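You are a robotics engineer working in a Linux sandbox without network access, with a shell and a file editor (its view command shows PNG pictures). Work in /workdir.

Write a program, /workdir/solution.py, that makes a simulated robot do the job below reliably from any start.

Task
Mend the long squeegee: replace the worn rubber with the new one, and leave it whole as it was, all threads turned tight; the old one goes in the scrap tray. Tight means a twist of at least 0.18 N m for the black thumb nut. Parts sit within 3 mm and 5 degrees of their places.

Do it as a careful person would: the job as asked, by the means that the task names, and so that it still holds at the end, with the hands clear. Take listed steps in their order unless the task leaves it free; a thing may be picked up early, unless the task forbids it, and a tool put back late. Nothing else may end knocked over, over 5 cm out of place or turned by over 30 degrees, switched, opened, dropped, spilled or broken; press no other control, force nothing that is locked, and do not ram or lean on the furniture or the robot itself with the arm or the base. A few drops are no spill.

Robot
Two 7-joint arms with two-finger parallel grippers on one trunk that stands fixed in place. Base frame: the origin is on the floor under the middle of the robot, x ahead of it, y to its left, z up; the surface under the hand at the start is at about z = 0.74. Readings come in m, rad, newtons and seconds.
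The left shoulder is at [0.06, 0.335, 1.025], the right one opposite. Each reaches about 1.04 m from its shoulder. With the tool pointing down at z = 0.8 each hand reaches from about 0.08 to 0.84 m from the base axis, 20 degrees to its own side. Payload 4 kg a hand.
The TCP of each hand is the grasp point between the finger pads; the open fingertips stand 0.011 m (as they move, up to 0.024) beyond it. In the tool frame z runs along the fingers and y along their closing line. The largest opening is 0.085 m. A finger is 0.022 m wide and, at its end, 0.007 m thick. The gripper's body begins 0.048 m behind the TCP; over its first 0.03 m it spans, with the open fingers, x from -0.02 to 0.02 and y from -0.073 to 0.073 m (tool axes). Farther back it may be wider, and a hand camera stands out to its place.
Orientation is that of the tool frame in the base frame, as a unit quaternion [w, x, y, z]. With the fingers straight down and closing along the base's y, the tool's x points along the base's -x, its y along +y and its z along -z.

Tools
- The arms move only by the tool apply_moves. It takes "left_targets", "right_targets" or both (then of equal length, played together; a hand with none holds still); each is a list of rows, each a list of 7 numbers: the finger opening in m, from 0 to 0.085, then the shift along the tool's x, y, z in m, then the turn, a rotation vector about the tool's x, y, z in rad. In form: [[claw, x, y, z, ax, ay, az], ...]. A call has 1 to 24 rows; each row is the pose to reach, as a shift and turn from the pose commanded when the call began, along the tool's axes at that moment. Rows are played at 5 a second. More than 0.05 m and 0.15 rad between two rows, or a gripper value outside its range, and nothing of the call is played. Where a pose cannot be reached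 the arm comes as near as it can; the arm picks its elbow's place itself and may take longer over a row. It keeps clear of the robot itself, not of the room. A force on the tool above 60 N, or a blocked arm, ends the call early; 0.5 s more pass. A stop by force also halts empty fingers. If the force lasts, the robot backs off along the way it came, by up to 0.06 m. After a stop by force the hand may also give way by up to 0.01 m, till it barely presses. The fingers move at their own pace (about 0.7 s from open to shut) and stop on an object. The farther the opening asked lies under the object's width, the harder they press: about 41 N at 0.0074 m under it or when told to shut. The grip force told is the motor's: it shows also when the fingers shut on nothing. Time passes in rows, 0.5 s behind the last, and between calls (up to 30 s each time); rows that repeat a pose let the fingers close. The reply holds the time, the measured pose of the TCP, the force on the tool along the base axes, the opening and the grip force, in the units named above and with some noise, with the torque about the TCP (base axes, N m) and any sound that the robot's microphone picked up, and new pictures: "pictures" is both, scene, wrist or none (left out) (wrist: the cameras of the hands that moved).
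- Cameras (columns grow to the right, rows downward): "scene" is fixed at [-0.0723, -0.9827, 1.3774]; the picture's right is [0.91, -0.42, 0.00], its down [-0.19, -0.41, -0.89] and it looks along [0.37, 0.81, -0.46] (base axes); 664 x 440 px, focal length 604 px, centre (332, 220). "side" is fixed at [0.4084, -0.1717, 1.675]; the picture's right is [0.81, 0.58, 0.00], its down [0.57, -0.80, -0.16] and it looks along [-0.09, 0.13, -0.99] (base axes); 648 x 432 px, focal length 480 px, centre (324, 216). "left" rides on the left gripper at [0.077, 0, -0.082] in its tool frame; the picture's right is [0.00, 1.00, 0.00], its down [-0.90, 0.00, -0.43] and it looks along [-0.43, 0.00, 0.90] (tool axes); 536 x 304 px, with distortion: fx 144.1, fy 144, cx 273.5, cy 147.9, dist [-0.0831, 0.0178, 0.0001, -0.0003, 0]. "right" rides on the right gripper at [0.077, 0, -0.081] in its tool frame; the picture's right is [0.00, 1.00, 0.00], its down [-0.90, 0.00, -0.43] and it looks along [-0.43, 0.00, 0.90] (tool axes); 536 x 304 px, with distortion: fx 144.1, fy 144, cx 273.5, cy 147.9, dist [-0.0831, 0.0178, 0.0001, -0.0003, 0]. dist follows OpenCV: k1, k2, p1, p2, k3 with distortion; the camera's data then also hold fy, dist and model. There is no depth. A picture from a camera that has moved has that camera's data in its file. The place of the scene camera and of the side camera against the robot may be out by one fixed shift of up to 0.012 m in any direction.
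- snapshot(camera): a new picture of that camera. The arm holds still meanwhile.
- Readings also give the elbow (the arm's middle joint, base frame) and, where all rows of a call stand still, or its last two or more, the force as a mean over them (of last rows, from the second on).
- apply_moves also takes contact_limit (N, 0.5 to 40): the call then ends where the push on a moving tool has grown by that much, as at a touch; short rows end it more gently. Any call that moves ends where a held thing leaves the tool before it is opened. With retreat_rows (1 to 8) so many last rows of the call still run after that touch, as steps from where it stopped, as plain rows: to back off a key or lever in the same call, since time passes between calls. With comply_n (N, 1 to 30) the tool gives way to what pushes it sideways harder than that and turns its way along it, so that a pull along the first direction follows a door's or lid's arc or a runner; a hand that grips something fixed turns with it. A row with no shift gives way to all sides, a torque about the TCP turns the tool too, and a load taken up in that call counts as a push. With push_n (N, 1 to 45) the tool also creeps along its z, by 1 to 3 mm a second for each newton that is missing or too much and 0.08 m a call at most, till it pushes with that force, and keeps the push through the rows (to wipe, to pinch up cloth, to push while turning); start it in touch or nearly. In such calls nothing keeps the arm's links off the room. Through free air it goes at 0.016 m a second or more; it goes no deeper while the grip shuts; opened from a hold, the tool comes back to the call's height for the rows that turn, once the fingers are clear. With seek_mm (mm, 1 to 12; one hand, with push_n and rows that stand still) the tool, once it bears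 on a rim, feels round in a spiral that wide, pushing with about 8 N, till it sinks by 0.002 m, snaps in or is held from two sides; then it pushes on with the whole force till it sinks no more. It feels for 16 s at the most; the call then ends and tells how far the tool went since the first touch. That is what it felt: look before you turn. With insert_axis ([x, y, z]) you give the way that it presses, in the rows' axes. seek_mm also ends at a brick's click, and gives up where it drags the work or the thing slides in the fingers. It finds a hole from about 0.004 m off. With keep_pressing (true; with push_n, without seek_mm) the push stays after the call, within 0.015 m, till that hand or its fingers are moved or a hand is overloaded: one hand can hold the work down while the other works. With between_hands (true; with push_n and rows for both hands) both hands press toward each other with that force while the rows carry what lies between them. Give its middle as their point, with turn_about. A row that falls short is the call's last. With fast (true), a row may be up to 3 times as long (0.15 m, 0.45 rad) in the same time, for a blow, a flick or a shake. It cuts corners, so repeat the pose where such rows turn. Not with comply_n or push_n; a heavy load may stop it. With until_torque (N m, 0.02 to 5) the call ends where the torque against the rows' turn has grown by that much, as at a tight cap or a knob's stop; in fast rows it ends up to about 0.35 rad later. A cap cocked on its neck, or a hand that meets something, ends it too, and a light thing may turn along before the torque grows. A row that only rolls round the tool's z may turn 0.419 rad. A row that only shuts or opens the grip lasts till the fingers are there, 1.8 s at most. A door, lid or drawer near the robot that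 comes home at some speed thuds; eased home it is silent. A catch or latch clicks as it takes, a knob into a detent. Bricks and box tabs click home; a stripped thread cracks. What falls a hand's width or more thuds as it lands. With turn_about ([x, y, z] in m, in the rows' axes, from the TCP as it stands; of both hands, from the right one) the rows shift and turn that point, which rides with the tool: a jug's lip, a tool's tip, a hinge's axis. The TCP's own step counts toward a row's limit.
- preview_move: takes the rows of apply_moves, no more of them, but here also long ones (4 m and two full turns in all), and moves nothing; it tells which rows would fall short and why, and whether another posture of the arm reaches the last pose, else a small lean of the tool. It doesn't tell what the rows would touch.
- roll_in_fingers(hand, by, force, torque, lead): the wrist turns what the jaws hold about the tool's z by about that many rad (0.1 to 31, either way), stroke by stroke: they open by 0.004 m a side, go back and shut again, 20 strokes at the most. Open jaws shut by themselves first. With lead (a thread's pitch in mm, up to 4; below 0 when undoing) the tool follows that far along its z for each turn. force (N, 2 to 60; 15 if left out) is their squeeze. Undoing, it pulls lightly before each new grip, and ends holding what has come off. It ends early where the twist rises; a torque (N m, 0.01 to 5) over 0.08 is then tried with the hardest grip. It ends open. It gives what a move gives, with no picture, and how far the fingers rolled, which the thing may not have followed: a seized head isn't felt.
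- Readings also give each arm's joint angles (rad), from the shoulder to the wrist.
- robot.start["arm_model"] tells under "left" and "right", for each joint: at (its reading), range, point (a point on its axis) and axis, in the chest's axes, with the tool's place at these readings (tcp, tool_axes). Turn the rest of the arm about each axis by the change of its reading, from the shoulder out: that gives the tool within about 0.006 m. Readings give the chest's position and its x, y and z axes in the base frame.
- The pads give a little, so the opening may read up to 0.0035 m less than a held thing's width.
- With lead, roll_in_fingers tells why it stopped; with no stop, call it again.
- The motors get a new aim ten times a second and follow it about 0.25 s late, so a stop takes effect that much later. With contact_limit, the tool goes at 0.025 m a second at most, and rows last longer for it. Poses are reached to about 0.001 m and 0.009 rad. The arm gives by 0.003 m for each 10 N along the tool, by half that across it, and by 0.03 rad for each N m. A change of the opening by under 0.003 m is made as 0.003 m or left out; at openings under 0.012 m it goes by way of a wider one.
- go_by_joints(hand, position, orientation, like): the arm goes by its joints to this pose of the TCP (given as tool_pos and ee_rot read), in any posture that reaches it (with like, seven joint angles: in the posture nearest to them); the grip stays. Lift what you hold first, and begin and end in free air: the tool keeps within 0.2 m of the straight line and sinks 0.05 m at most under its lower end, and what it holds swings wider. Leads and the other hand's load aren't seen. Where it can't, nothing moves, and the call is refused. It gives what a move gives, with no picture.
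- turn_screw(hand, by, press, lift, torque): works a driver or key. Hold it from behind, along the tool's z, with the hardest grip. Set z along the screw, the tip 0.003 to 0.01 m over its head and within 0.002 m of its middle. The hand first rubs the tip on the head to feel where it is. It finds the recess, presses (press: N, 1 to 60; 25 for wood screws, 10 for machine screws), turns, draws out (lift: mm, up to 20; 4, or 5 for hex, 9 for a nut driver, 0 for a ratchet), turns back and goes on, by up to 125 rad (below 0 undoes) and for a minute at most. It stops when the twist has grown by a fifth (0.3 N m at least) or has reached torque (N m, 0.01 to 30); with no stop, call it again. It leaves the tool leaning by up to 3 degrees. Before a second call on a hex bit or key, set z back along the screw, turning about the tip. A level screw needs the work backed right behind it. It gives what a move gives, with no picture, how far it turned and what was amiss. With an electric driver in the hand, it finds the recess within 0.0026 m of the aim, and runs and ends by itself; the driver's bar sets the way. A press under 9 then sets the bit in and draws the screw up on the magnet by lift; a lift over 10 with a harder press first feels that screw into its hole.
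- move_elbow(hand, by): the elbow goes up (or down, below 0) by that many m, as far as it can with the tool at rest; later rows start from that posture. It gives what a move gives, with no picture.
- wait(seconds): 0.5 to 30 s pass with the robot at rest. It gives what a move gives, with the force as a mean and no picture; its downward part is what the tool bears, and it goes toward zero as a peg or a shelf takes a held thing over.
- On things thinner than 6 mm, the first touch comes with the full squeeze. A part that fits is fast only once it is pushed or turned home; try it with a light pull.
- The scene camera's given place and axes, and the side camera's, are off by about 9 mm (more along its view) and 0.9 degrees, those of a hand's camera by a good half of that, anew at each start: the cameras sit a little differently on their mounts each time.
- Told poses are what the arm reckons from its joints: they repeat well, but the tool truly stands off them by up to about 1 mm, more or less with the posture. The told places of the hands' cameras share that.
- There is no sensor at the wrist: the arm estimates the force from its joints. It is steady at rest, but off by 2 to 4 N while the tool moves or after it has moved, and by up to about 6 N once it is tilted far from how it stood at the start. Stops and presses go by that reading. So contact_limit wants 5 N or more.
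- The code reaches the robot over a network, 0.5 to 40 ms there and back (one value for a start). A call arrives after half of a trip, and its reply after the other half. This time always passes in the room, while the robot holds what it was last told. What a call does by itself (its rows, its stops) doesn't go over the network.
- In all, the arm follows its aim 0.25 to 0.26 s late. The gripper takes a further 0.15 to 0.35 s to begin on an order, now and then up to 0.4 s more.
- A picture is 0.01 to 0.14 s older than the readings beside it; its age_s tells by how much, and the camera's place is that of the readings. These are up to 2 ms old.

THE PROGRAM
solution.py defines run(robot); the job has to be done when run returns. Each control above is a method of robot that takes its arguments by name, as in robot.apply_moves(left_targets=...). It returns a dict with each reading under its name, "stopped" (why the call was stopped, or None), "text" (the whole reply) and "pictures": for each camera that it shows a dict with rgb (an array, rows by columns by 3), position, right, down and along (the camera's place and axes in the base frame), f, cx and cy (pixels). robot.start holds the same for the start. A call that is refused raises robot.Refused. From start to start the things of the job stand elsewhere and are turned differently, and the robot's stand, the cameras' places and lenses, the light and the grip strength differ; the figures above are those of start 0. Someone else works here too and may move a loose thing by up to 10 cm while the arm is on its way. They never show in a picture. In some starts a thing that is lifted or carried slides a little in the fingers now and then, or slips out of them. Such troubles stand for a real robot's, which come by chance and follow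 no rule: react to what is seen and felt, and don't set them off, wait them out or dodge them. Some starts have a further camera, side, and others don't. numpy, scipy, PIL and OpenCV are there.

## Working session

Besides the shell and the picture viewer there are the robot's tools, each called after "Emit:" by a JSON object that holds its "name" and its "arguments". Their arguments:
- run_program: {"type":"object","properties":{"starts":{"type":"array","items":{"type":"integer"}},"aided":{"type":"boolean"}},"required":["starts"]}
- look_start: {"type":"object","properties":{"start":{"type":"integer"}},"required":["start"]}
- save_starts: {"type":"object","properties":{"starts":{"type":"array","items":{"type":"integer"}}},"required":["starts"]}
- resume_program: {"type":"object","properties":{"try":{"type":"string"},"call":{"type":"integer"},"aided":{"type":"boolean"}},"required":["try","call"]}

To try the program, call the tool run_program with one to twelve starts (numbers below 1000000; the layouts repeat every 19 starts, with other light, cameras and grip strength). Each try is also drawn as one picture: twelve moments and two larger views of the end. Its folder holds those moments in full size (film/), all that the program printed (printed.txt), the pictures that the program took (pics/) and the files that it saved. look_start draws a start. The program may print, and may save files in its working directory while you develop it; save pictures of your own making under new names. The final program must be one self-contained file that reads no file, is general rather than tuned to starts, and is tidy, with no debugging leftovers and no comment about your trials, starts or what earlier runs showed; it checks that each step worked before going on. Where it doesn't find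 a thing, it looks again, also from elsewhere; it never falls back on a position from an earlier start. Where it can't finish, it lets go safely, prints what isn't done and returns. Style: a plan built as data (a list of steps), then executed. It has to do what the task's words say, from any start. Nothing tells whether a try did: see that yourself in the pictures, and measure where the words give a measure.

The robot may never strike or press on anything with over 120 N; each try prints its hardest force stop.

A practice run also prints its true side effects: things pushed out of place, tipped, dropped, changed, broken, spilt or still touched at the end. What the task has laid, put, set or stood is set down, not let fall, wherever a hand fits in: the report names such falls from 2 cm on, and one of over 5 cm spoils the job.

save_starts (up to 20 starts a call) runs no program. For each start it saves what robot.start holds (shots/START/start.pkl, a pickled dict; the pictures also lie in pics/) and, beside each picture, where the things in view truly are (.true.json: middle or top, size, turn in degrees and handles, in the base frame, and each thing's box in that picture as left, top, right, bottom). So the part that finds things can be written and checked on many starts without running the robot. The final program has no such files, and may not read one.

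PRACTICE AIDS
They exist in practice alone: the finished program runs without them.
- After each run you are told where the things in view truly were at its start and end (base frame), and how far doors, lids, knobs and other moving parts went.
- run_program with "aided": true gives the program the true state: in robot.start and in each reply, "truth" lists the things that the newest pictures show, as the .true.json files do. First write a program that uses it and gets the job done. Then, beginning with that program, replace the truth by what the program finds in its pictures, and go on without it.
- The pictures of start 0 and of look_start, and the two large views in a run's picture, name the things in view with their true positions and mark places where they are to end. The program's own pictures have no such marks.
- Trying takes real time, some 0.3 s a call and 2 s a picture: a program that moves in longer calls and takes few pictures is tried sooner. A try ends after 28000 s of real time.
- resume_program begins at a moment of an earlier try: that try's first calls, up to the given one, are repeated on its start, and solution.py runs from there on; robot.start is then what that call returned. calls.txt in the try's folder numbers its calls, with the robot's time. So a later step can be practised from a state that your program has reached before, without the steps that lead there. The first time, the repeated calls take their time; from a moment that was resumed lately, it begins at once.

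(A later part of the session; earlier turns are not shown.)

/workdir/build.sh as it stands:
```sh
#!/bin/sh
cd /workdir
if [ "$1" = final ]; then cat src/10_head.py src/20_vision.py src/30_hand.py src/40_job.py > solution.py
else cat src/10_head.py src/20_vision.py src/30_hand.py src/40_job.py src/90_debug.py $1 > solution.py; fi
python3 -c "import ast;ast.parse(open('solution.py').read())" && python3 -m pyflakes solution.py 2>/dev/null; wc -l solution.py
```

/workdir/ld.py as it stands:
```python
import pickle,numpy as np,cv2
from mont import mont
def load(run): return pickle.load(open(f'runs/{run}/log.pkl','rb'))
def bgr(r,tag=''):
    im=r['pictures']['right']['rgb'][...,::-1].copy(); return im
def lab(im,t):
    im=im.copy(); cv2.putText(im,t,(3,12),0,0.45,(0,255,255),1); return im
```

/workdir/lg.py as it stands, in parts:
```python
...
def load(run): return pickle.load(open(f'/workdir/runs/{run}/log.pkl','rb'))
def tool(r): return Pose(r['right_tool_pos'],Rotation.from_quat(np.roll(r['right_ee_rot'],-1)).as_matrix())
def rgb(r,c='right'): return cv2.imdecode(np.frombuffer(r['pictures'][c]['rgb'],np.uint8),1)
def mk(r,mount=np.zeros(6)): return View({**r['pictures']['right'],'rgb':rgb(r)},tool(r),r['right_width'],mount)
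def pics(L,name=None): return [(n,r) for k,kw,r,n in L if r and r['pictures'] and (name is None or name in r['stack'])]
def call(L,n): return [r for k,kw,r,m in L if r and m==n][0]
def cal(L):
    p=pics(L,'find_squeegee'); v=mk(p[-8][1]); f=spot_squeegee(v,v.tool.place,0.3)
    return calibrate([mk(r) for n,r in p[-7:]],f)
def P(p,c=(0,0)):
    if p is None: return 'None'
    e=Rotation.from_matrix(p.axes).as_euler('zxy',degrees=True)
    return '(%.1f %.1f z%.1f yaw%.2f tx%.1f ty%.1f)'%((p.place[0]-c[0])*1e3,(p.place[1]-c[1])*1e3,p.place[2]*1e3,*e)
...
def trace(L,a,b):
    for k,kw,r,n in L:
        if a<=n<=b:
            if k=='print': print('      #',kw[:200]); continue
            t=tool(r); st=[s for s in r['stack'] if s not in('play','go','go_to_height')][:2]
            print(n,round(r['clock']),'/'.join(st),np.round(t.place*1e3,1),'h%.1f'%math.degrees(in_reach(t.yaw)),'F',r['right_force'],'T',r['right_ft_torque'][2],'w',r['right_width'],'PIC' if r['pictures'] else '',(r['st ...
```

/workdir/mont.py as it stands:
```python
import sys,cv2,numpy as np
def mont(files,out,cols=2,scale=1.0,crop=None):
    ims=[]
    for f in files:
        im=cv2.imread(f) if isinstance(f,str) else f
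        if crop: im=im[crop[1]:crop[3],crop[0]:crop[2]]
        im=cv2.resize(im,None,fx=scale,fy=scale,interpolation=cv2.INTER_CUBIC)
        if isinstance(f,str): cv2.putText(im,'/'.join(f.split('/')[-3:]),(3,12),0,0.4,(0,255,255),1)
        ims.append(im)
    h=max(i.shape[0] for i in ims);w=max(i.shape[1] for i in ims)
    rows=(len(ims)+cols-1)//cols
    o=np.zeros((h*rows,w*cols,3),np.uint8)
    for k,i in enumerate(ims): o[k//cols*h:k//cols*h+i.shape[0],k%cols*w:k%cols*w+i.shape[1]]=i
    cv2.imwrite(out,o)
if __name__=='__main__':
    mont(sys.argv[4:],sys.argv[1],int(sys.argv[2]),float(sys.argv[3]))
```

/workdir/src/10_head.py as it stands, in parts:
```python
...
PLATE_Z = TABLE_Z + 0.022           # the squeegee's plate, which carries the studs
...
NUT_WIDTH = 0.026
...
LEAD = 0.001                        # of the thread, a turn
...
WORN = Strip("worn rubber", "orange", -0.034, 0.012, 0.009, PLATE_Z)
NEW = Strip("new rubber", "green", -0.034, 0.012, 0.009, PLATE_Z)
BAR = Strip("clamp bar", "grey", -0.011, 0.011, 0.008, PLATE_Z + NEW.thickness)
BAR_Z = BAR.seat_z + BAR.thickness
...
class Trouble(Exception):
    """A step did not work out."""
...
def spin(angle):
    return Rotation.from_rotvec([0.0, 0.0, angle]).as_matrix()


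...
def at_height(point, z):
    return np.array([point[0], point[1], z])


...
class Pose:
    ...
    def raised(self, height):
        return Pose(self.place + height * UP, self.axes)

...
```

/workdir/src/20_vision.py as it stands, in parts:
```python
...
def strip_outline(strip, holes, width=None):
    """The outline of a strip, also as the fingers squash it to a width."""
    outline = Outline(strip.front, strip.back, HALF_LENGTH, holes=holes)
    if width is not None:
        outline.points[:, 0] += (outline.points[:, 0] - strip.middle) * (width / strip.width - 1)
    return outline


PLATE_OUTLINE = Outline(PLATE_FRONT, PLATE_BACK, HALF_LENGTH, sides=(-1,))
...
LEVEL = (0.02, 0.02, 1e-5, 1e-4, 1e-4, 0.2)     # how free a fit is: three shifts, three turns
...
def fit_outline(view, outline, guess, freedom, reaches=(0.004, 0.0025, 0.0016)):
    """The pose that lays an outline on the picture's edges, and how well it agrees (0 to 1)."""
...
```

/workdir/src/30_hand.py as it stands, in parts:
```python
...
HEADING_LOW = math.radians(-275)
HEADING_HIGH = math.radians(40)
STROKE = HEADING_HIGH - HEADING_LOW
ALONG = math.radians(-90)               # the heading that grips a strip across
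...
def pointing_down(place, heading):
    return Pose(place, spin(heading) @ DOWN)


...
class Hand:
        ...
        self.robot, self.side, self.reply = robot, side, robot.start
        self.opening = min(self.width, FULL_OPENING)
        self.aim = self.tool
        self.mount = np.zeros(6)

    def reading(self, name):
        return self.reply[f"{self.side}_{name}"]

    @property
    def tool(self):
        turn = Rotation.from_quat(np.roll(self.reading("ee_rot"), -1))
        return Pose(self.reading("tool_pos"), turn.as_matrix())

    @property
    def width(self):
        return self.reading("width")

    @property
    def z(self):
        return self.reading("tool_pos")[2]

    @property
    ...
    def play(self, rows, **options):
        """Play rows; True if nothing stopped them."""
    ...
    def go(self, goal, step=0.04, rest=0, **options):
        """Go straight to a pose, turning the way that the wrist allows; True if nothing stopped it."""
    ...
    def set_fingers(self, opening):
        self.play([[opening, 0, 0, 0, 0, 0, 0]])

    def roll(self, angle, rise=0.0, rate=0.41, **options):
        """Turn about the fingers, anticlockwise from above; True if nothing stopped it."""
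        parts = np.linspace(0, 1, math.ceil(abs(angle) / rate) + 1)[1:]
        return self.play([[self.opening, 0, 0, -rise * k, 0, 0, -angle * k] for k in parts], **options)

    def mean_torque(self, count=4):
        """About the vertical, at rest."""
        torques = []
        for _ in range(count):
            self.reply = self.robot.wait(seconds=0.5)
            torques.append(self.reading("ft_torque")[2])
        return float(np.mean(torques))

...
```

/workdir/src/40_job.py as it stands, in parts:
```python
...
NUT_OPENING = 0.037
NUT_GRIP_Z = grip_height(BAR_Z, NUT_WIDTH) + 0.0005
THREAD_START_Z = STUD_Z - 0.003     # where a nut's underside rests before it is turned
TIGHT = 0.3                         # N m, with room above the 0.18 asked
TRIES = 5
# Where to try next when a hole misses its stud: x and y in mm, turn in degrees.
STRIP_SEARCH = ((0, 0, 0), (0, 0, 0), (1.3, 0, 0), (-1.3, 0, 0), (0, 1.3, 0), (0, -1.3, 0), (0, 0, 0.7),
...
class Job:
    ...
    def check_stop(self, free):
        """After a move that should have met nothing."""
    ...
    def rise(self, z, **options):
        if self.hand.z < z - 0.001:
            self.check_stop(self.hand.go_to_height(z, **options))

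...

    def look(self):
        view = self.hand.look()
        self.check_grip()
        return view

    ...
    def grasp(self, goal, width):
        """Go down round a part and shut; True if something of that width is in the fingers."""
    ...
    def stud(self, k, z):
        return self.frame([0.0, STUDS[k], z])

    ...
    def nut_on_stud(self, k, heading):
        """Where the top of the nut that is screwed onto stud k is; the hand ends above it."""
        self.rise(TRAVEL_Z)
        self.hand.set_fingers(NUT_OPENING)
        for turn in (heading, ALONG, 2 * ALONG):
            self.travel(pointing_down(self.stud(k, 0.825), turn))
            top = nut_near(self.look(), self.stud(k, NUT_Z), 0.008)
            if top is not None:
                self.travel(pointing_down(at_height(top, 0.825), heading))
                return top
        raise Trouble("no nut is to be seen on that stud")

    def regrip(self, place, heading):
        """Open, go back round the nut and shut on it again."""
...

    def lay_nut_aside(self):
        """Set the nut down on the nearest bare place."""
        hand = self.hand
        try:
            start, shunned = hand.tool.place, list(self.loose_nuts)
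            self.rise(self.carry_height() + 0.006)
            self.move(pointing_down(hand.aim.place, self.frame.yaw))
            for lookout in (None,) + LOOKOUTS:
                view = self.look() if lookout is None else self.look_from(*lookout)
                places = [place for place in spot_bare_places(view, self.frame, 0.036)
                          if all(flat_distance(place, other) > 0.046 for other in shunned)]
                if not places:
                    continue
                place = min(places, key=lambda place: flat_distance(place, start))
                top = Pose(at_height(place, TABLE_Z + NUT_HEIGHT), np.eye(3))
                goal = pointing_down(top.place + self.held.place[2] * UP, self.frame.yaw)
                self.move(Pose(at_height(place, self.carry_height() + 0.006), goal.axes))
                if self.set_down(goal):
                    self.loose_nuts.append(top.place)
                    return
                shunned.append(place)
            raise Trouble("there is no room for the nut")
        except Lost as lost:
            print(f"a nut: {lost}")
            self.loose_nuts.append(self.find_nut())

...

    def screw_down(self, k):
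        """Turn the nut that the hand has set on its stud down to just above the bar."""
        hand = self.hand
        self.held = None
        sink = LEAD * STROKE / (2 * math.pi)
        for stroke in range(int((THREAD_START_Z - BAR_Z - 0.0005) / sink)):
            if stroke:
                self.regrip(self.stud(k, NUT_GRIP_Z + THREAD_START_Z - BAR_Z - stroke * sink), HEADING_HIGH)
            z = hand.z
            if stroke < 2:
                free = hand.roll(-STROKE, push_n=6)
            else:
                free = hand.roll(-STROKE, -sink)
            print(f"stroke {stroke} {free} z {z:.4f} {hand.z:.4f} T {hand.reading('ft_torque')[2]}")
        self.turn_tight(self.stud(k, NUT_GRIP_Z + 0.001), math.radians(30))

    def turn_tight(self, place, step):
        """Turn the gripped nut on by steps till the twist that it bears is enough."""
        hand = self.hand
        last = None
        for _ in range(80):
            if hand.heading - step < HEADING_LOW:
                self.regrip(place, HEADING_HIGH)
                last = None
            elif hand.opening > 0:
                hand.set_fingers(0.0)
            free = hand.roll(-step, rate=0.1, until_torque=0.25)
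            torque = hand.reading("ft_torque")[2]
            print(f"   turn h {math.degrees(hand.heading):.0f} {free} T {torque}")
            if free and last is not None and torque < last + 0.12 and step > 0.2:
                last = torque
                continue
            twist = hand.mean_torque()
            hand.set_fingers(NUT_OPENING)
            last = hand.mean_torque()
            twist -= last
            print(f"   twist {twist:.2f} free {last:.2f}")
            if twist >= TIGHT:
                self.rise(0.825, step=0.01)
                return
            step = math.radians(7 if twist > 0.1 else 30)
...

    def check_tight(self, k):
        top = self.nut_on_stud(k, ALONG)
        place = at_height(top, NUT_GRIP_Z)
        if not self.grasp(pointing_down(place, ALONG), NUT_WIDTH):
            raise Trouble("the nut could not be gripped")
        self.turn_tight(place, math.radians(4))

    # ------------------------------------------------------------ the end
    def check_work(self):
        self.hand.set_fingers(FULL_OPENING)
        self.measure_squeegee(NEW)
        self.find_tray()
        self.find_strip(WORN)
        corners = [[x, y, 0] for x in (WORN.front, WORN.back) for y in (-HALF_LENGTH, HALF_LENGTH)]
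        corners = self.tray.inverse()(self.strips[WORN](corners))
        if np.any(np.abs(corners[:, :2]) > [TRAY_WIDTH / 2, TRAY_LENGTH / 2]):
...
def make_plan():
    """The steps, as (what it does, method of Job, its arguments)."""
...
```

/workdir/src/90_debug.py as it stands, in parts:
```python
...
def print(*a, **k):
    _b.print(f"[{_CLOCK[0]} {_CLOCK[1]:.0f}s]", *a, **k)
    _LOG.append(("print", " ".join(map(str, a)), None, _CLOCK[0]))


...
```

```bash
cd /workdir && grep -n "rests\|missed\|done: put back\|done: set" runs/010_start*/printed.txt | cut -c1-170; python3 -c "
from lg import *
for run in ('010_start0','010_start5','010_start14'):
    L=load(run); mount,fr=cal(L)
    print(run,'mount',mount*1e3,'frame',P(fr))
    for n,r in pics(L,'measure_squeegee'):
        v=mk(r,mount); st=r['stack']; 
        top={'take_off_bar':BAR,'scrap_worn_rubber':WORN,'fit_new_rubber':None,'put_back_bar':NEW,'start_nut':BAR}[st[-1]]
        if top is None: pose,sc=fit_outline(v,PLATE_OUTLINE,fr.raised(PLATE_Z),LEVEL)
        else: pose,sc=fit_outline(v,strip_outline(top,False),fr.raised(top.seat_z+top.thickness),LEVEL)
        print('  ',n,st[-1],P(pose,fr.place),'%.2f'%sc)
"
```

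```text
runs/010_start0/printed.txt:23:[345 593s] done: put back the clamp bar
runs/010_start0/printed.txt:24:[376 626s] nut 2 rests -0.0003 [-0.8 -0.2  9.3]
runs/010_start0/printed.txt:25:[376 626s] done: set nut 3 on its stud
runs/010_start14/printed.txt:23:[346 599s] done: put back the clamp bar
runs/010_start14/printed.txt:24:[371 627s] nut 2 rests 0.0024 [-0.6 -0.   9. ]
runs/010_start14/printed.txt:25:[376 632s] nut 2 rests 0.0031 [0.1 0.1 9. ]
runs/010_start14/printed.txt:26:[384 641s] nut 2 rests 0.0030 [-0.  -0.2  9. ]
runs/010_start14/printed.txt:27:[394 651s] nut 2 rests 0.0023 [-0.4  0.1  9. ]
runs/010_start14/printed.txt:28:[401 658s] nut 2 rests 0.0029 [-0.2  0.   9. ]
runs/010_start14/printed.txt:29:[406 664s] nut 2 rests 0.0030 [-0.3 -0.1  9. ]
runs/010_start14/printed.txt:30:[414 672s] nut 2 rests 0.0029 [-0.3 -0.2  9. ]
runs/010_start14/printed.txt:31:[421 680s] nut 2 rests 0.0030 [-0.4 -0.1  9. ]
runs/010_start14/printed.txt:32:[428 687s] nut 2 rests -0.0002 [-0.2  0.1  9. ]
runs/010_start14/printed.txt:33:[428 687s] done: set nut 3 on its stud
runs/010_start5/printed.txt:23:[375 639s] done: put back the clamp bar
runs/010_start5/printed.txt:24:[394 662s] nut 2 rests 0.0000 [ 0.7 -0.   9.4]
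runs/010_start5/printed.txt:25:[394 662s] done: set nut 3 on its stud
010_start0 mount [-0.2608 -0.7476 -1.0099 -9.038   4.9767  7.2816] frame (478.9 -59.5 z0.0 yaw0.02 tx0.0 ty0.0)
   252 take_off_bar (-0.1 -0.8 z779.0 yaw0.20 tx-0.0 ty0.0) 0.98
   269 scrap_worn_rubber (0.0 -0.6 z771.0 yaw0.13 tx-0.0 ty0.0) 0.98
   288 fit_new_rubber (-0.9 -1.1 z762.0 yaw0.19 tx-0.0 ty0.0) 0.97
   328 put_back_bar (-0.6 -0.9 z771.0 yaw0.09 tx0.0 ty-0.0) 0.89
   349 start_nut (-0.1 -1.0 z779.0 yaw0.12 tx-0.0 ty-0.0) 0.98
010_start5 mount [ -5.3993   1.5678 -10.5172  -0.7013  -1.5136   9.2606] frame (480.0 -58.8 z0.0 yaw0.19 tx0.0 ty0.0)
   250 take_off_bar (-0.3 -0.6 z779.0 yaw0.40 tx-0.0 ty0.0) 0.96
   276 scrap_worn_rubber (-1.2 -0.3 z771.0 yaw0.28 tx-0.0 ty0.0) 0.91
   303 fit_new_rubber (-0.8 -0.6 z762.0 yaw0.18 tx-0.0 ty-0.0) 0.99
   346 put_back_bar (-0.3 -0.7 z771.0 yaw0.28 tx-0.0 ty-0.0) 0.95
   379 start_nut (-0.9 -0.9 z779.0 yaw0.42 tx-0.0 ty-0.0) 0.97
010_start14 mount [ 4.5843  0.6765  6.3694  2.1565 -1.6537 -5.2828] frame (430.2 90.3 z0.0 yaw-0.05 tx0.0 ty0.0)
   266 take_off_bar (-0.1 -0.7 z779.0 yaw0.23 tx0.0 ty0.0) 0.98
   282 scrap_worn_rubber (0.0 -0.2 z771.0 yaw0.15 tx-0.0 ty-0.0) 0.94
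   299 fit_new_rubber (-0.5 -1.0 z762.0 yaw0.09 tx-0.0 ty0.0) 0.99
   320 put_back_bar (-0.2 -0.7 z771.0 yaw0.06 tx0.0 ty-0.0) 0.98
   350 start_nut (0.2 0.2 z779.0 yaw0.09 tx-0.0 ty0.0) 0.97
```

```bash
cd /workdir && python3 -c "
from lg import *
L=load('010_start14')
n0=[n for n,r in pics(L,'start_nut')]
print(n0)
trace(L,n0[0],n0[-1]+12)
" | cut -c1-170
```

```text
[350, 355, 360, 363, 373, 378, 386, 396, 403, 408, 416, 423]
350 602 look/look [430.3  90.1 825. ] h-90.3 F [-0.4, 1.1, 1.1] T -0.14 w 0.0324 PIC 
351 602 rise/pick_up_nut [430.   89.3 830.2] h-90.3 F [0.0, -0.1, -0.7] T -0.18 w 0.0324  
352 604 set_fingers/pick_up_nut [430.   89.2 830.1] h-89.8 F [0.5, -1.2, -0.5] T -0.16 w 0.0405  
353 608 move/travel [414.9 255.6 829.5] h40.2 F [-0.1, 0.8, -0.1] T -0.1 w 0.0405  
354 609 move/travel [415.1 255.4 794.3] h40.1 F [1.0, 1.5, 1.3] T -0.19 w 0.0405  
355 609 look/look [414.9 255.4 794.1] h40.1 F [0.9, 1.2, 1.9] T -0.18 w 0.0405 PIC 
356 610 settle_at/grasp [415.6 255.5 783.8] h40.1 F [0.8, 1.4, 1.9] T -0.23 w 0.0405  
357 612 feel_down/grasp [415.4 255.8 763.5] h40.1 F [0.7, 1.6, 2.1] T -0.14 w 0.0405  
358 613 settle_at/grasp [415.5 255.9 764.1] h40.1 F [0.9, 1.6, 2.1] T -0.13 w 0.0405  
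359 614 set_fingers/grasp [415.5 255.9 764. ] h40.1 F [1.0, 1.5, 1.0] T -0.15 w 0.024  
360 615 look/pick_up_nut [415.6 255.9 764. ] h40.1 F [1.1, 1.4, 1.1] T -0.15 w 0.024 PIC 
361 616 rise/set_nut_on_stud [415.  256.5 822.2] h40.1 F [-0.1, 0.7, 0.9] T -0.16 w 0.024  
362 618 move/set_nut_on_stud [429.5 160.2 822.4] h39.7 F [0.4, 0.0, 3.2] T -0.14 w 0.024  
363 618 look/look [429.5 160.2 822.1] h39.6 F [-0.3, 0.5, 2.8] T -0.15 w 0.024 PIC 
364 619 settle_at/set_nut_on_stud [429.6 160.1 815.3] h39.7 F [-1.3, 0.8, 2.6] T -0.01 w 0.024  
365 620 settle_at/set_nut_on_stud [430.1 159.7 814.7] h40.0 F [0.0, 1.0, 1.7] T -0.01 w 0.024  
366 621 settle_at/set_nut_on_stud [430.  159.8 814.7] h40.0 F [-0.1, 0.9, 1.8] T 0.0 w 0.024  
367 622 settle_at/set_nut_on_stud [430.  159.8 814.8] h40.0 F [0.0, 0.9, 1.7] T -0.01 w 0.024  
368 623 settle_at/set_nut_on_stud [430.  159.8 814.8] h40.0 F [0.0, 0.9, 1.7] T 0.0 w 0.024  
369 624 settle_at/set_nut_on_stud [429.9 160.2 815.5] h40.0 F [0.6, 0.9, -0.1] T 0.01 w 0.024  
370 626 feel_down/feel_down [429.4 160.4 811.3] h40.0 F [-0.6, -0.8, -1.0] T -0.1 w 0.024  stopped in row 9 (right hand): the force on the tool changed
371 627 set_fingers/feel_down [429.6 160.5 811.4] h40.0 F [-0.5, -0.6, -1.3] T -0.09 w 0.024  
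      # nut 2 rests 0.0024 [-0.6 -0.   9. ]
372 628 rise/set_nut_on_stud [430.1 160.4 816.9] h40.0 F [0.0, 0.2, -0.2] T -0.1 w 0.024  
373 629 look/look [429.8 160.4 816.4] h40.0 F [0.0, 0.1, -0.2] T -0.11 w 0.024 PIC 
374 630 settle_at/set_nut_on_stud [430.1 160.7 814.7] h40.0 F [0.7, 1.4, -0.4] T -0.09 w 0.024  
375 632 feel_down/feel_down [430.2 160.7 812.1] h40.0 F [0.0, 3.3, 1.0] T -0.07 w 0.024  stopped in row 8 (right hand): the force on the tool changed
376 632 set_fingers/feel_down [430.2 160.8 812.1] h40.0 F [-0.1, 3.5, 0.5] T -0.07 w 0.024  
      # nut 2 rests 0.0031 [0.1 0.1 9. ]
377 634 rise/set_nut_on_stud [430.3 160.6 816. ] h40.0 F [0.7, 1.0, -0.1] T -0.1 w 0.024  
378 634 look/look [430.3 160.6 816. ] h40.0 F [0.8, 1.0, -0.1] T -0.1 w 0.024 PIC 
379 635 settle_at/set_nut_on_stud [431.5 159.9 815. ] h40.0 F [1.0, 0.4, -0.8] T -0.18 w 0.024  
380 636 settle_at/set_nut_on_stud [431.4 159.9 814.9] h40.0 F [1.0, 0.4, -0.8] T -0.17 w 0.024  
381 637 settle_at/set_nut_on_stud [431.  160.9 814.8] h40.0 F [0.6, -0.9, -0.1] T -0.15 w 0.024  
382 638 settle_at/set_nut_on_stud [431.3 160.7 814.8] h40.0 F [1.3, -1.1, 0.1] T -0.14 w 0.024  
383 640 feel_down/feel_down [431.4 161.  812. ] h40.0 F [0.1, -1.5, 0.5] T -0.17 w 0.024  stopped in row 8 (right hand): the force on the tool changed
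384 641 set_fingers/feel_down [431.4 161.  812. ] h40.0 F [0.0, -1.3, 0.1] T -0.17 w 0.024  
      # nut 2 rests 0.0030 [-0.  -0.2  9. ]
385 642 rise/set_nut_on_stud [431.6 161.1 816.3] h40.0 F [0.5, -1.2, -0.4] T -0.18 w 0.024  
386 642 look/look [431.4 160.8 815.9] h40.0 F [0.5, -1.1, -0.4] T -0.18 w 0.024 PIC 
387 643 settle_at/set_nut_on_stud [428.7 159.5 815.1] h40.0 F [0.5, -0.1, -0.4] T -0.25 w 0.024  
388 644 settle_at/set_nut_on_stud [428.4 159.5 814.8] h40.0 F [0.5, -0.1, -0.5] T -0.25 w 0.024  
389 645 settle_at/set_nut_on_stud [428.5 159.5 814.9] h40.0 F [0.6, -0.1, -0.5] T -0.25 w 0.024  
390 646 settle_at/set_nut_on_stud [428.2 160.6 814.5] h40.0 F [-0.7, 1.4, -0.7] T -0.2 w 0.024  
391 647 settle_at/set_nut_on_stud [428.7 160.8 814.9] h40.0 F [-0.6, 0.7, -0.4] T -0.2 w 0.024  
392 648 settle_at/set_nut_on_stud [428.7 160.8 815.1] h40.0 F [-0.4, 0.7, -0.3] T -0.22 w 0.024  
393 651 feel_down/feel_down [428.7 160.4 811.1] h40.0 F [0.7, 1.0, 0.5] T -0.07 w 0.024  stopped in row 9 (right hand): the force on the tool changed
394 651 set_fingers/feel_down [429.  160.2 811.3] h40.0 F [0.8, 1.0, 0.6] T -0.06 w 0.024  
      # nut 2 rests 0.0023 [-0.4  0.1  9. ]
395 652 rise/set_nut_on_stud [429.4 160.3 816.7] h40.0 F [0.0, 0.1, 0.7] T -0.08 w 0.024  
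396 653 look/look [429.1 160.3 816.3] h40.0 F [0.0, 0.2, 0.8] T -0.08 w 0.024 PIC 
397 654 settle_at/set_nut_on_stud [429.4 161.6 815. ] h40.0 F [0.4, -0.3, 0.1] T -0.15 w 0.024  
398 655 settle_at/set_nut_on_stud [429.5 161.6 815.3] h40.0 F [0.3, -0.4, 0.1] T -0.15 w 0.024  
399 656 settle_at/set_nut_on_stud [430.  161.5 814.3] h40.0 F [1.2, 0.3, 0.9] T -0.16 w 0.024  
400 658 feel_down/feel_down [430.  161.8 811.9] h40.0 F [1.7, -0.3, 3.1] T -0.15 w 0.024  stopped in row 7 (right hand): the force on the tool changed
401 658 set_fingers/feel_down [430.1 161.8 811.9] h40.0 F [1.7, -0.2, 2.8] T -0.15 w 0.024  
      # nut 2 rests 0.0029 [-0.2  0.   9. ]
402 659 rise/set_nut_on_stud [429.8 161.7 816. ] h40.0 F [0.7, 1.2, 1.9] T -0.19 w 0.024  
403 660 look/look [429.9 161.7 816. ] h40.0 F [0.7, 1.1, 1.8] T -0.18 w 0.024 PIC 
404 661 settle_at/set_nut_on_stud [429.8 158.9 815. ] h40.0 F [-0.1, 1.4, 0.3] T -0.08 w 0.024  
405 663 feel_down/feel_down [430.3 158.4 812. ] h40.1 F [0.5, 2.1, 1.7] T -0.14 w 0.024  stopped in row 9 (right hand): the force on the tool changed
406 664 set_fingers/feel_down [430.3 158.6 812. ] h40.0 F [0.7, 2.3, 1.2] T -0.13 w 0.024  
      # nut 2 rests 0.0030 [-0.3 -0.1  9. ]
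407 665 rise/set_nut_on_stud [429.8 158.5 815.7] h40.1 F [-1.0, 1.7, 0.6] T -0.2 w 0.024  
408 666 look/look [430.  158.5 815.9] h40.0 F [-0.9, 1.7, 0.4] T -0.19 w 0.024 PIC 
409 666 settle_at/set_nut_on_stud [431.2 162.4 815. ] h40.1 F [-0.7, 1.8, -0.2] T -0.24 w 0.024  
410 667 settle_at/set_nut_on_stud [431.3 162.4 815.2] h40.1 F [-0.6, 1.7, -0.1] T -0.22 w 0.024  
411 668 settle_at/set_nut_on_stud [431.3 162.4 815.3] h40.1 F [-0.1, 1.6, 1.0] T -0.18 w 0.024  
412 669 settle_at/set_nut_on_stud [431.3 162.3 815.2] h40.1 F [-0.1, 1.6, 0.9] T -0.18 w 0.024  
413 672 feel_down/feel_down [431.3 161.6 811.9] h40.1 F [0.0, 0.5, -1.1] T -0.11 w 0.024  stopped in row 9 (right hand): the force on the tool changed
414 672 set_fingers/feel_down [431.4 161.7 811.9] h40.1 F [0.1, 0.7, -1.3] T -0.11 w 0.024  
      # nut 2 rests 0.0029 [-0.3 -0.2  9. ]
415 673 rise/set_nut_on_stud [431.  161.6 816.6] h40.1 F [0.7, 0.3, 0.1] T -0.28 w 0.024  
416 674 look/look [431.  161.6 816.4] h40.1 F [0.6, 0.2, 0.2] T -0.28 w 0.024 PIC 
417 675 settle_at/set_nut_on_stud [428.5 161.9 814.8] h39.5 F [0.6, -0.4, 0.0] T -0.15 w 0.024  
418 676 settle_at/set_nut_on_stud [428.4 161.9 814.6] h39.6 F [0.7, -0.4, 0.0] T -0.16 w 0.024  
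419 677 settle_at/set_nut_on_stud [428.4 161.9 814.6] h40.1 F [1.4, -0.8, -0.4] T -0.18 w 0.024  
420 679 feel_down/feel_down [428.3 161.7 812. ] h40.1 F [0.6, -1.1, 0.6] T -0.07 w 0.024  stopped in row 7 (right hand): the force on the tool changed
421 680 set_fingers/feel_down [428.4 161.7 812. ] h40.1 F [0.6, -0.9, 0.4] T -0.06 w 0.024  
      # nut 2 rests 0.0030 [-0.4 -0.1  9. ]
422 680 rise/set_nut_on_stud [428.4 161.7 815.7] h40.1 F [0.8, -1.0, -1.7] T -0.18 w 0.024  
423 681 look/look [428.5 161.7 815.8] h40.1 F [0.9, -1.1, -1.7] T -0.17 w 0.024 PIC 
424 682 settle_at/set_nut_on_stud [428.5 159.2 815.2] h40.1 F [0.0, 0.9, -0.2] T -0.17 w 0.024  
425 683 settle_at/set_nut_on_stud [428.4 158.5 815. ] h39.6 F [0.1, 0.4, 0.2] T -0.13 w 0.024  
426 684 settle_at/set_nut_on_stud [428.4 158.6 815.1] h39.6 F [0.1, 0.4, 0.2] T -0.14 w 0.024  
427 685 settle_at/set_nut_on_stud [428.4 158.6 815. ] h40.1 F [0.2, 0.6, 0.1] T -0.2 w 0.024  
428 687 feel_down/feel_down [429.2 159.3 808.8] h40.0 F [2.4, 2.4, 2.8] T -0.18 w 0.024  
      # nut 2 rests -0.0002 [-0.2  0.1  9. ]
      # done: set nut 3 on its stud
429 696 roll/screw_down [429.6 159.3 808.1] h-275.1 F [0.2, 0.0, 7.3] T -0.22 w 0.024  
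      # stroke 0 True z 0.8088 0.8081 T -0.22
430 698 set_fingers/regrip [429.6 159.2 807.9] h-275.1 F [-0.5, 0.3, 2.0] T -0.22 w 0.0369  
431 703 roll/regrip [428.7 158.8 805.4] h40.2 F [1.2, 1.5, 0.7] T -0.11 w 0.0369  
432 704 regrip/screw_down [428.9 160.2 806.3] h40.0 F [1.3, 0.4, -0.1] T -0.16 w 0.0369  
433 705 set_fingers/regrip [429.6 159.7 806.3] h39.9 F [2.4, -0.5, -0.7] T -0.17 w 0.024  
434 714 roll/screw_down [429.5 160.1 805.6] h-274.9 F [1.1, -0.8, 5.6] T -0.23 w 0.024  
      # stroke 1 True z 0.8063 0.8056 T -0.23
435 716 set_fingers/regrip [429.4 160.  805.4] h-274.9 F [0.3, 1.6, 0.7] T -0.27 w 0.0369  
```

```bash
cd /workdir && python3 -c "
from lg import *
ims=[]
for run,n in (('010_start0',349),('010_start5',379),('010_start14',350)):
    L=load(run); r=call(L,n); im=rgb(r)[...,::-1]
    ims.append(cv2.resize(im[60:260,90:460],None,fx=3,fy=3,interpolation=cv2.INTER_CUBIC))
cv2.imwrite('v/a.png',np.vstack(ims))
"
```

```text
(no output)
```

View /workdir/v/a.png

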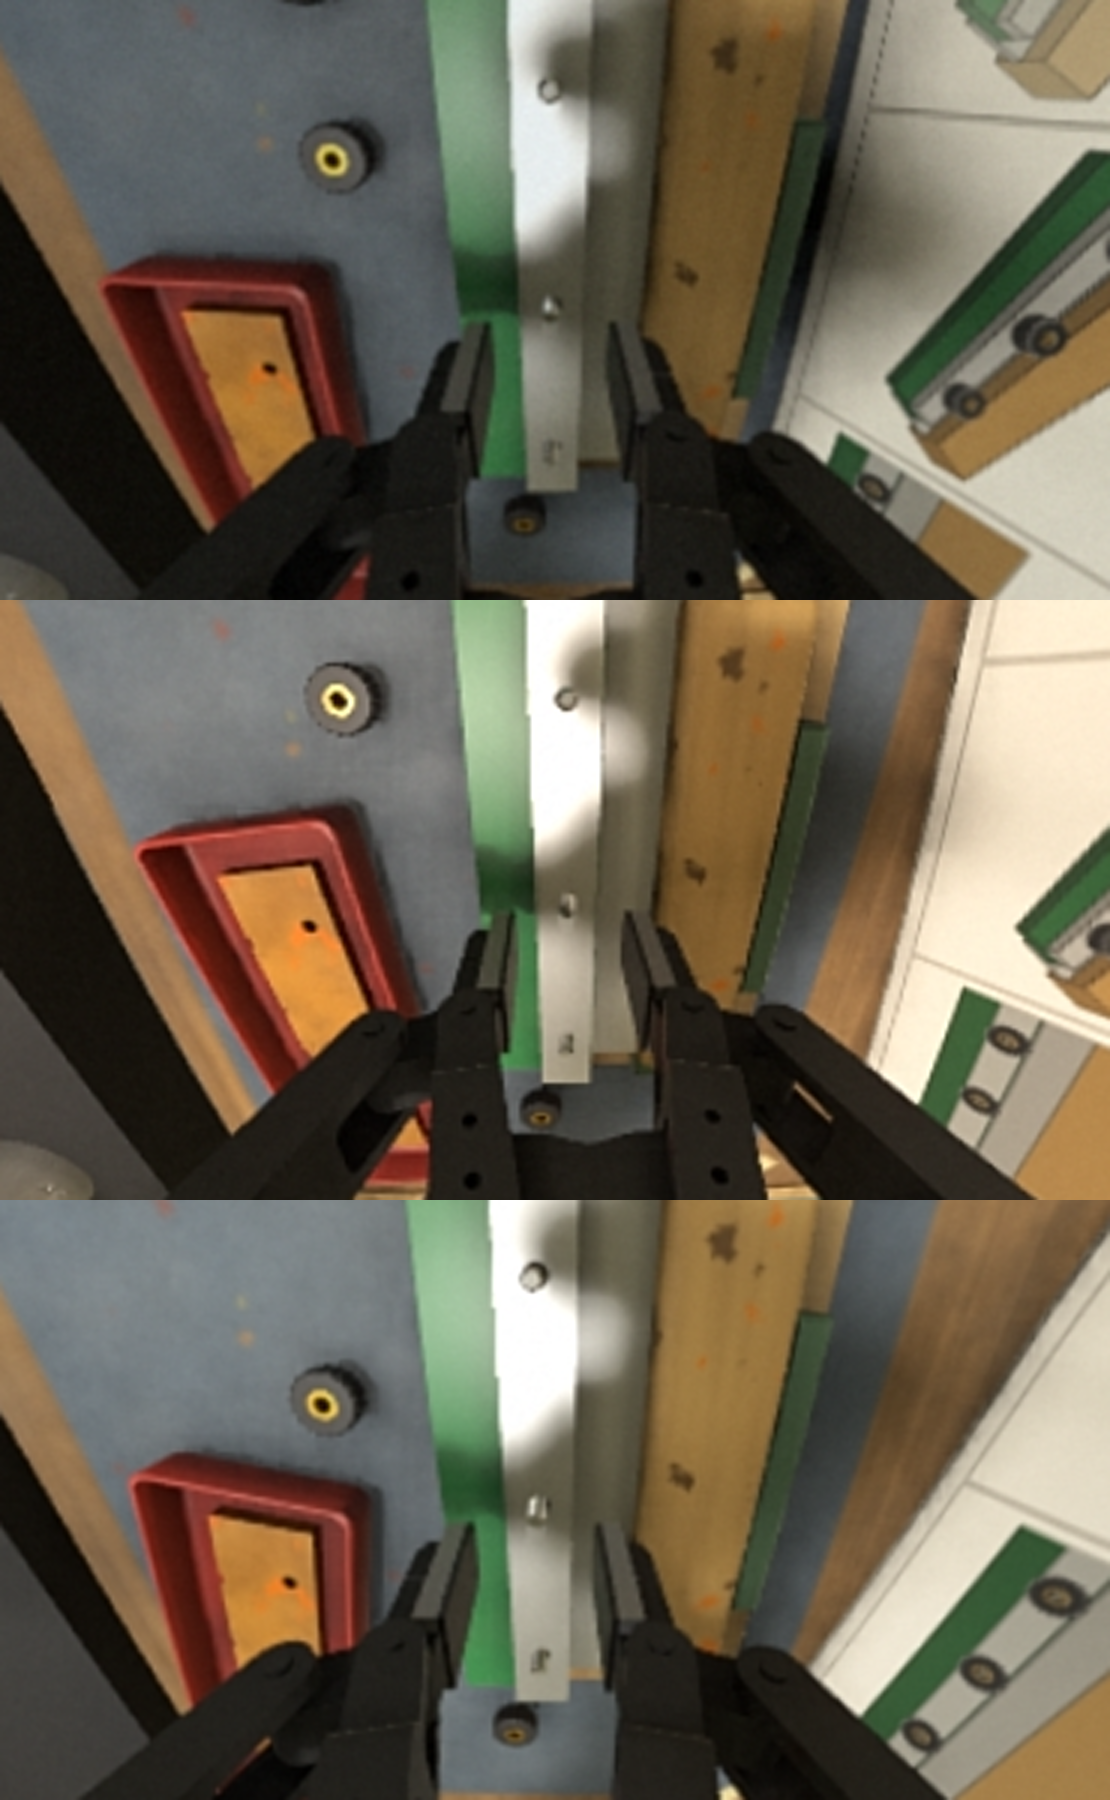

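```bash
cd /workdir && for s in 5 14; do grep -n "stroke\|turn h\|twist" runs/010_start$s/printed.txt | head -36 | cut -d']' -f2 | tr '\n' '|' | cut -c1-1500; echo; done; python3 -c "
from lg import *
for run in ('010_start0','010_start5','010_start14'):
    L=load(run)
    rs=[r for k,kw,r,n in L if r]
    out=[]
    for a,b in zip(rs,rs[1:]):
        if 'roll' in a['stack'] and 'regrip' not in a['stack'] and 'turn_tight' not in a['stack'] and 'set_fingers' in b['stack']:
            out.append(round(a['right_ft_torque'][2]-b['right_ft_torque'][2],2))
    print(run,out)
"
```

```text
 stroke 4 off False| stroke 5 off False| stroke 7 off True| stroke 4 off False| stroke 5 off False| stroke 7 off True| stroke 4 off False| stroke 5 off False| stroke 7 off True| stroke 0 True z 0.8094 0.8078 T 0.08| stroke 1 True z 0.8079 0.8064 T 0.05| stroke 2 True z 0.8054 0.8041 T 0.03| stroke 3 True z 0.8065 0.8046 T -0.16| stroke 4 True z 0.8068 0.8045 T -0.1| stroke 5 True z 0.8053 0.8033 T 0.0|    turn h 10 True T 0.12|    twist -0.07 free 0.15|    turn h -20 True T 0.0|    turn h -50 True T 0.07|    turn h -80 True T 0.0|    turn h -110 True T -0.02|    turn h -140 True T -0.03|    turn h -170 True T 0.05|    turn h -200 True T 0.17|    twist 0.01 free 0.09|    turn h -230 True T 0.13|    turn h -235 False T 0.06|    twist 0.02 free 0.04|    turn h -239 False T -0.07|    twist -0.00 free 0.10|    turn h -242 False T -0.16|    twist -0.15 free 0.03|    turn h -243 False T -0.04|    twist -0.11 free 0.11|    turn h -247 False T -0.18|    twist -0.02 free 0.10|

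 stroke 4 off False| stroke 5 off False| stroke 7 off True| stroke 4 off False| stroke 5 off False| stroke 7 off True| stroke 4 off False| stroke 5 off False| stroke 7 off True| stroke 0 True z 0.8088 0.8081 T -0.22| stroke 1 True z 0.8063 0.8056 T -0.23| stroke 2 True z 0.8053 0.8049 T -0.26| stroke 3 True z 0.8065 0.8058 T -0.16| stroke 4 True z 0.8060 0.8051 T -0.16| stroke 5 True z 0.8051 0.8044 T -0.12|    turn h 19 False T -0.14|    twist -0.02 free -0.11|    turn h -11 True T -0.13|    turn h -41 True T -0.13|    turn h -71 True T -0.2|    turn h -101 True T -0.13|    turn h -131 True T -0.15|    turn h -161 True T -0.07|    turn h -191 True T -0.23|    turn h -221 True T 0.02|    twist 0.08 free -0.13|    turn h -240 False T -0.31|    twist -0.08 free -0.24|    turn h -243 False T -0.32|    twist -0.00 free -0.11|    turn h -245 False T -0.31|    twist -0.16 free -0.19|    turn h -248 False T -0.43|    twist -0.12 free -0.21|    turn h 37 False T -0.37|    twist -0.15 free -0.19|

010_start0 [0.02, 0.04, 0.0, 0.0, 0.01, -0.04, -0.01, -0.05, 0.04, -0.01, 0.02, -0.01, 0.02, -0.06, -0.04, -0.01, 0.0, 0.01, -0.04, 0.0, 0.04]
010_start5 [-0.03, -0.06, 0.0, -0.01, 0.0, 0.04, -0.02, -0.05, -0.05, -0.05, 0.01, -0.06, 0.02, 0.02, -0.16, 0.03, 0.02, 0.05, -0.04, -0.04, 0.02]
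010_start14 [0.01, 0.0, 0.05, -0.03, 0.0, -0.04, -0.01, 0.02, 0.01, -0.01, 0.08, 0.02, -0.02, -0.02, -0.03, 0.0, 0.04, -0.06, 0.05, 0.05, 0.01]
```

```bash
cd /workdir && python3 - <<'EOF'
s=open('src/40_job.py').read()
a=s.index('    def screw_down(self, k):')
b=s.index('    # ------------------------------------------------------------ the end')
s=s[:a]+'''    def screw_down(self, k):
        """Turn the nut that the hand has set on its stud down to the bar, and tight."""
        hand = self.hand
        self.held = None
        sink = LEAD * STROKE / (2 * math.pi)
        for stroke in range(int((THREAD_START_Z - BAR_Z - 0.0005) / sink)):
            if stroke:
                self.regrip(self.stud(k, NUT_GRIP_Z + THREAD_START_Z - BAR_Z - stroke * sink), HEADING_HIGH)
            if stroke < 2:
                hand.roll(-STROKE, push_n=6)
            else:
                hand.roll(-STROKE, -sink)
        self.turn_tight(self.stud(k, NUT_GRIP_Z + 0.0005), 2, loose=True)

    def turn_tight(self, place, proofs, loose):
        """Turn a nut on till it has borne the twist so many times.  The twist is the torque right
        after a short step less the torque with the fingers open."""
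        hand = self.hand
        strokes = 0
        for _ in range(60):
            fresh = hand.heading - 4 * TIGHTENING_STEP < HEADING_LOW
            strokes += fresh
            if strokes > 4:
                break
            self.regrip(place, HEADING_HIGH if fresh else hand.heading)
            if loose:
                free = hand.roll(HEADING_LOW + TIGHTENING_STEP - hand.heading, rate=0.22, until_torque=0.25)
                print(f"   run on {free} h {math.degrees(hand.heading):.0f}")
            hand.roll(-TIGHTENING_STEP)
            twist = hand.twist
            hand.set_fingers(NUT_OPENING)
            twist -= hand.twist
            print(f"   h {math.degrees(hand.heading):.0f} twist {twist:.2f}")
            proofs -= twist >= TIGHT
            if not proofs:
                self.rise(0.825, step=0.01)
                return
            loose = twist < TIGHT / 3
        raise Trouble("the nut does not get tight")

    def check_tight(self, k):
        top = self.nut_on_stud(k, ALONG)
        place = at_height(top, NUT_GRIP_Z)
        if not self.grasp(pointing_down(place, ALONG), NUT_WIDTH):
            raise Trouble("the nut could not be gripped")
        self.turn_tight(place, 1, loose=False)

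'''+s[b:]
s=s.replace('''TRIES = 5
''','''TIGHTENING_STEP = math.radians(7)
TRIES = 5
''')
s=s.replace('''        hand.set_fingers(NUT_OPENING)
        hand.roll(heading - hand.heading)
        self.check_stop(hand.go(pointing_down(place, heading), rest=1))''','''        if abs(heading - hand.heading) > 0.01:
            hand.set_fingers(NUT_OPENING)
            hand.roll(heading - hand.heading)
        self.check_stop(hand.go(pointing_down(place, heading), rest=1))''')
open('src/40_job.py','w').write(s)
s=open('src/30_hand.py').read()
a=s.index('    def mean_torque'); b=s.index('    def look(self)')
s=s[:a]+s[b:]
s=s.replace('''    @property
    def heading(self):''','''    @property
    def twist(self):
        return self.reading("ft_torque")[2]

    @property
    def heading(self):''')
s=s.replace('''        self.play([[opening, 0, 0, 0, 0, 0, 0]])

    def roll''','''        self.play([[opening, 0, 0, 0, 0, 0, 0]])

    def roll''')
s=s.replace('''        parts = np.linspace(0, 1, math.ceil(abs(angle) / rate) + 1)[1:]
''','''        parts = np.linspace(0, 1, min(math.ceil(abs(angle) / rate), 24) + 1)[1:]
''')
open('src/30_hand.py','w').write(s)
EOF
python3 - <<'EOF'
import sys; sys.path.insert(0,'/workdir')
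from lg import *
L=load('010_start14'); mount,fr=cal(L)
print(repr(mount.tolist()))
for k,kw,r,n in L:
    if r and 'lay_nut_aside' in r['stack'] and 'release' in r['stack'] and 'set_fingers' in r['stack']: print(n,r['right_tool_pos'])
EOF
grep -c . runs/010_start14/calls.txt; sed -n 369,373p runs/010_start14/calls.txt
```

```text
[0.0045843374716373845, 0.0006764780959481504, 0.006369373911594006, 0.0021565171884287667, -0.0016536814454983888, -0.0052828345795637634]
104 [0.4149, -0.0747, 0.7642]
182 [0.3523, 0.1173, 0.7642]
260 [0.4151, 0.2558, 0.7645]
1272
369 623.9 s apply_moves
370 626.5 s apply_moves
371 627.2 s apply_moves
372 628.1 s apply_moves
373 628.8 s apply_moves
```

```bash
cd /workdir && cat > src/92_exp.py <<'EOF'


def _exp(robot):
    job = Job(robot); hand = job.hand
    hand.opening = 0.0
    hand.mount = np.array([0.0045843374716373845, 0.0006764780959481504, 0.006369373911594006, 0.0021565171884287667, -0.0016536814454983888, -0.0052828345795637634])
    job.frame = Pose([0.4304, 0.0905, 0], spin(math.radians(0.09)))
    job.loose_nuts = [np.array([0.4149, -0.0747, 0.755]), np.array([0.3523, 0.1173, 0.755])]
    p0 = hand.tool.place
    hand.play([[0, 0, 0, 0, 0, 0, 0]] * 2, push_n=8, seek_mm=4)
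    print("seek", (hand.tool.place - p0) * 1e3, hand.reply["stopped"], hand.reading("force"), hand.reply["text"][-300:])
    plan = make_plan()
    i = [s[0] for s in plan].index("screw nut 3 tight")
    for what, method, arguments in plan[i:]:
        method(job, *arguments)
        print("done:", what)
_real_run = _exp
EOF
./build.sh src/92_exp.py
```

```text
1289 solution.py
```

Emit:
{"name": "resume_program", "arguments": {"try": "010_start14", "call": 371}}

```text
start 14: the program ran to its end; ended at 1175 s after 318 calls; force stops 0; side effects: none; picture: runs/013_start14/film.png
truly, at the start (base frame, m): new rubber middle [0.327, 0.255, 0.744], turned -97.0 degrees; clamp bar middle [0.43, 0.09, 0.775], turned -90.0 degrees; black thumb nut middle [0.43, 0.16, 0.786], turned -90.0 degrees; black thumb nut middle [0.43, 0.09, 0.786], turned -90.0 degrees; black thumb nut middle [0.43, 0.02, 0.786], turned -90.0 degrees; worn rubber middle [0.419, 0.09, 0.766], turned -90.0 degrees; scrap top [0.289, -0.034, 0.744], turned -102.0 degrees; yellow mesh panel middle [0.465, 0.463, 0.75], turned 0.0 degrees; red frame clip middle [0.324, 0.465, 0.748], turned -90.0 degrees; red frame clip middle [0.324, 0.525, 0.748], turned -90.0 degrees; scrap tray middle [0.289, -0.034, 0.752], turned -102.0 degrees; red frame clip middle [0.256, 0.465, 0.748], turned -90.0 degrees; long squeegee middle [0.463, 0.09, 0.768], turned -90.0 degrees; red frame clip middle [0.256, 0.525, 0.748], turned -90.0 degrees; green bundle middle [0.415, -0.25, 0.748], turned 0.0 degrees; corner pin middle [0.285, 0.619, 0.76], turned -90.0 degrees
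truly, at the end (base frame, m): new rubber middle [0.419, 0.09, 0.766], turned -90.0 degrees; clamp bar middle [0.431, 0.091, 0.775], turned -90.0 degrees; black thumb nut middle [0.431, 0.161, 0.786], turned -143.0 degrees; black thumb nut middle [0.43, 0.091, 0.786], turned -167.0 degrees; black thumb nut middle [0.43, 0.021, 0.786], turned -163.0 degrees; worn rubber middle [0.29, -0.034, 0.748], turned -102.0 degrees; scrap top [0.289, -0.033, 0.744], turned -102.0 degrees; red frame clip middle [0.324, 0.525, 0.748], turned -90.0 degrees; red frame clip middle [0.324, 0.465, 0.748], turned -90.0 degrees; corner pin middle [0.285, 0.619, 0.76], turned -90.0 degrees; red frame clip middle [0.256, 0.525, 0.748], turned -90.0 degrees; red frame clip middle [0.256, 0.465, 0.748], turned -90.0 degrees; yellow mesh panel middle [0.465, 0.463, 0.75], turned 0.0 degrees; corner pin middle [0.285, 0.663, 0.76], turned -90.0 degrees; green bundle middle [0.415, -0.25, 0.748], turned 0.0 degrees; orange bundle middle [0.415, -0.325, 0.748], turned 0.0 degrees
0 twist 0.25
[218 1068s]    h -7 twist 0.53
[219 1070s] done: screw nut 1 tight
[240 1090s]    h -97 twist 0.23
[244 1094s]    h -104 twist 0.12
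[248 1098s]    h -111 twist -0.05
[251 1102s]    run on False h -115
[253 1103s]    h -122 twist 0.37
[254 1104s] done: check that nut 3 is still tight
[270 1119s]    h -97 twist 0.10
[274 1123s]    h -104 twist 0.77
[275 1124s] done: check that nut 2 is still tight
[296 1143s]    h -97 twist 0.34
[297 1144s] done: check that nut 1 is still tight
[317 1172s] done: look the work over
[318 1174s] done: take the hand clear
............................................................................................................................................................................................................................................................................................................................................................................................................................................................................................................................................................................................................................................................................................................................................................................................................................................................................................................................................................................................................................................................................................................................................................................................................................................................................................................................................................................................................................................................................................................................................................................................................................................................................................................................................................................................................................................................................................................................................................................
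['done: take the hand clear']
```

```bash
cd /workdir; cut -c1-260 runs/013_start14/printed.txt | head -90
```

```text
[1 635s]    ! apply_moves [] stopped in row 2 (right hand): it sank and bears again, or is held from two sides; the commanded pose is now the measured one [('the right tool went since the first touch', [-0.0005, -0.0008, -0.0027])]
[1 635s] seek [-0.5 -0.7 -2.6] stopped in row 2 (right hand): it sank and bears again, or is held from two sides; the commanded pose is now the measured one [-0.5, 0.0, 0.3] e right tool went since the first touch: [-0.0005, -0.0008, -0.0027]
chest position: [-0.0001, 0.0001, 1.0248]
chest axes: [[1.0, 0.0, 0.0], [0.0, 1.0, 0.0], [0.0, 0.0, 1.0]]
stopped in row 2 (right hand): it sank and bears again, or is held from two sides; the commanded pose is now the measured one
[32 732s]    run on False h -235
[34 734s]    h -242 twist 0.36
[38 737s]    h -249 twist 0.45
[39 738s] done: screw nut 3 tight
[72 778s] nut 1 rests -0.0004 [-0.4  0.1  9.2]
[72 778s] done: set nut 2 on its stud
[103 875s]    run on False h -236
[105 877s]    h -243 twist 0.10
[109 881s]    h -250 twist 0.25
[115 891s]    h 33 twist 0.21
[119 895s]    h 26 twist -0.01
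[122 898s]    run on False h 0
[124 900s]    h -6 twist 0.30
[128 904s]    h -13 twist 0.70
[129 905s] done: screw nut 2 tight
[158 939s] nut 0 rests -0.0002 [-0.5 -0.3  9.4]
[158 939s] done: set nut 1 on its stud
[189 1036s]    run on False h -251
[191 1038s]    h -258 twist 0.29
[197 1048s]    h 33 twist 0.40
[201 1052s]    h 26 twist 0.21
[205 1056s]    h 19 twist 0.11
[209 1060s]    h 12 twist -0.06
[212 1063s]    run on False h 6
[214 1064s]    h -0 twist 0.25
[218 1068s]    h -7 twist 0.53
[219 1070s] done: screw nut 1 tight
[240 1090s]    h -97 twist 0.23
[244 1094s]    h -104 twist 0.12
[248 1098s]    h -111 twist -0.05
[251 1102s]    run on False h -115
[253 1103s]    h -122 twist 0.37
[254 1104s] done: check that nut 3 is still tight
[270 1119s]    h -97 twist 0.10
[274 1123s]    h -104 twist 0.77
[275 1124s] done: check that nut 2 is still tight
[296 1143s]    h -97 twist 0.34
[297 1144s] done: check that nut 1 is still tight
[317 1172s] done: look the work over
[318 1174s] done: take the hand clear
....................................................................................................................................................................................................................................................................
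['done: take the hand clear']
```

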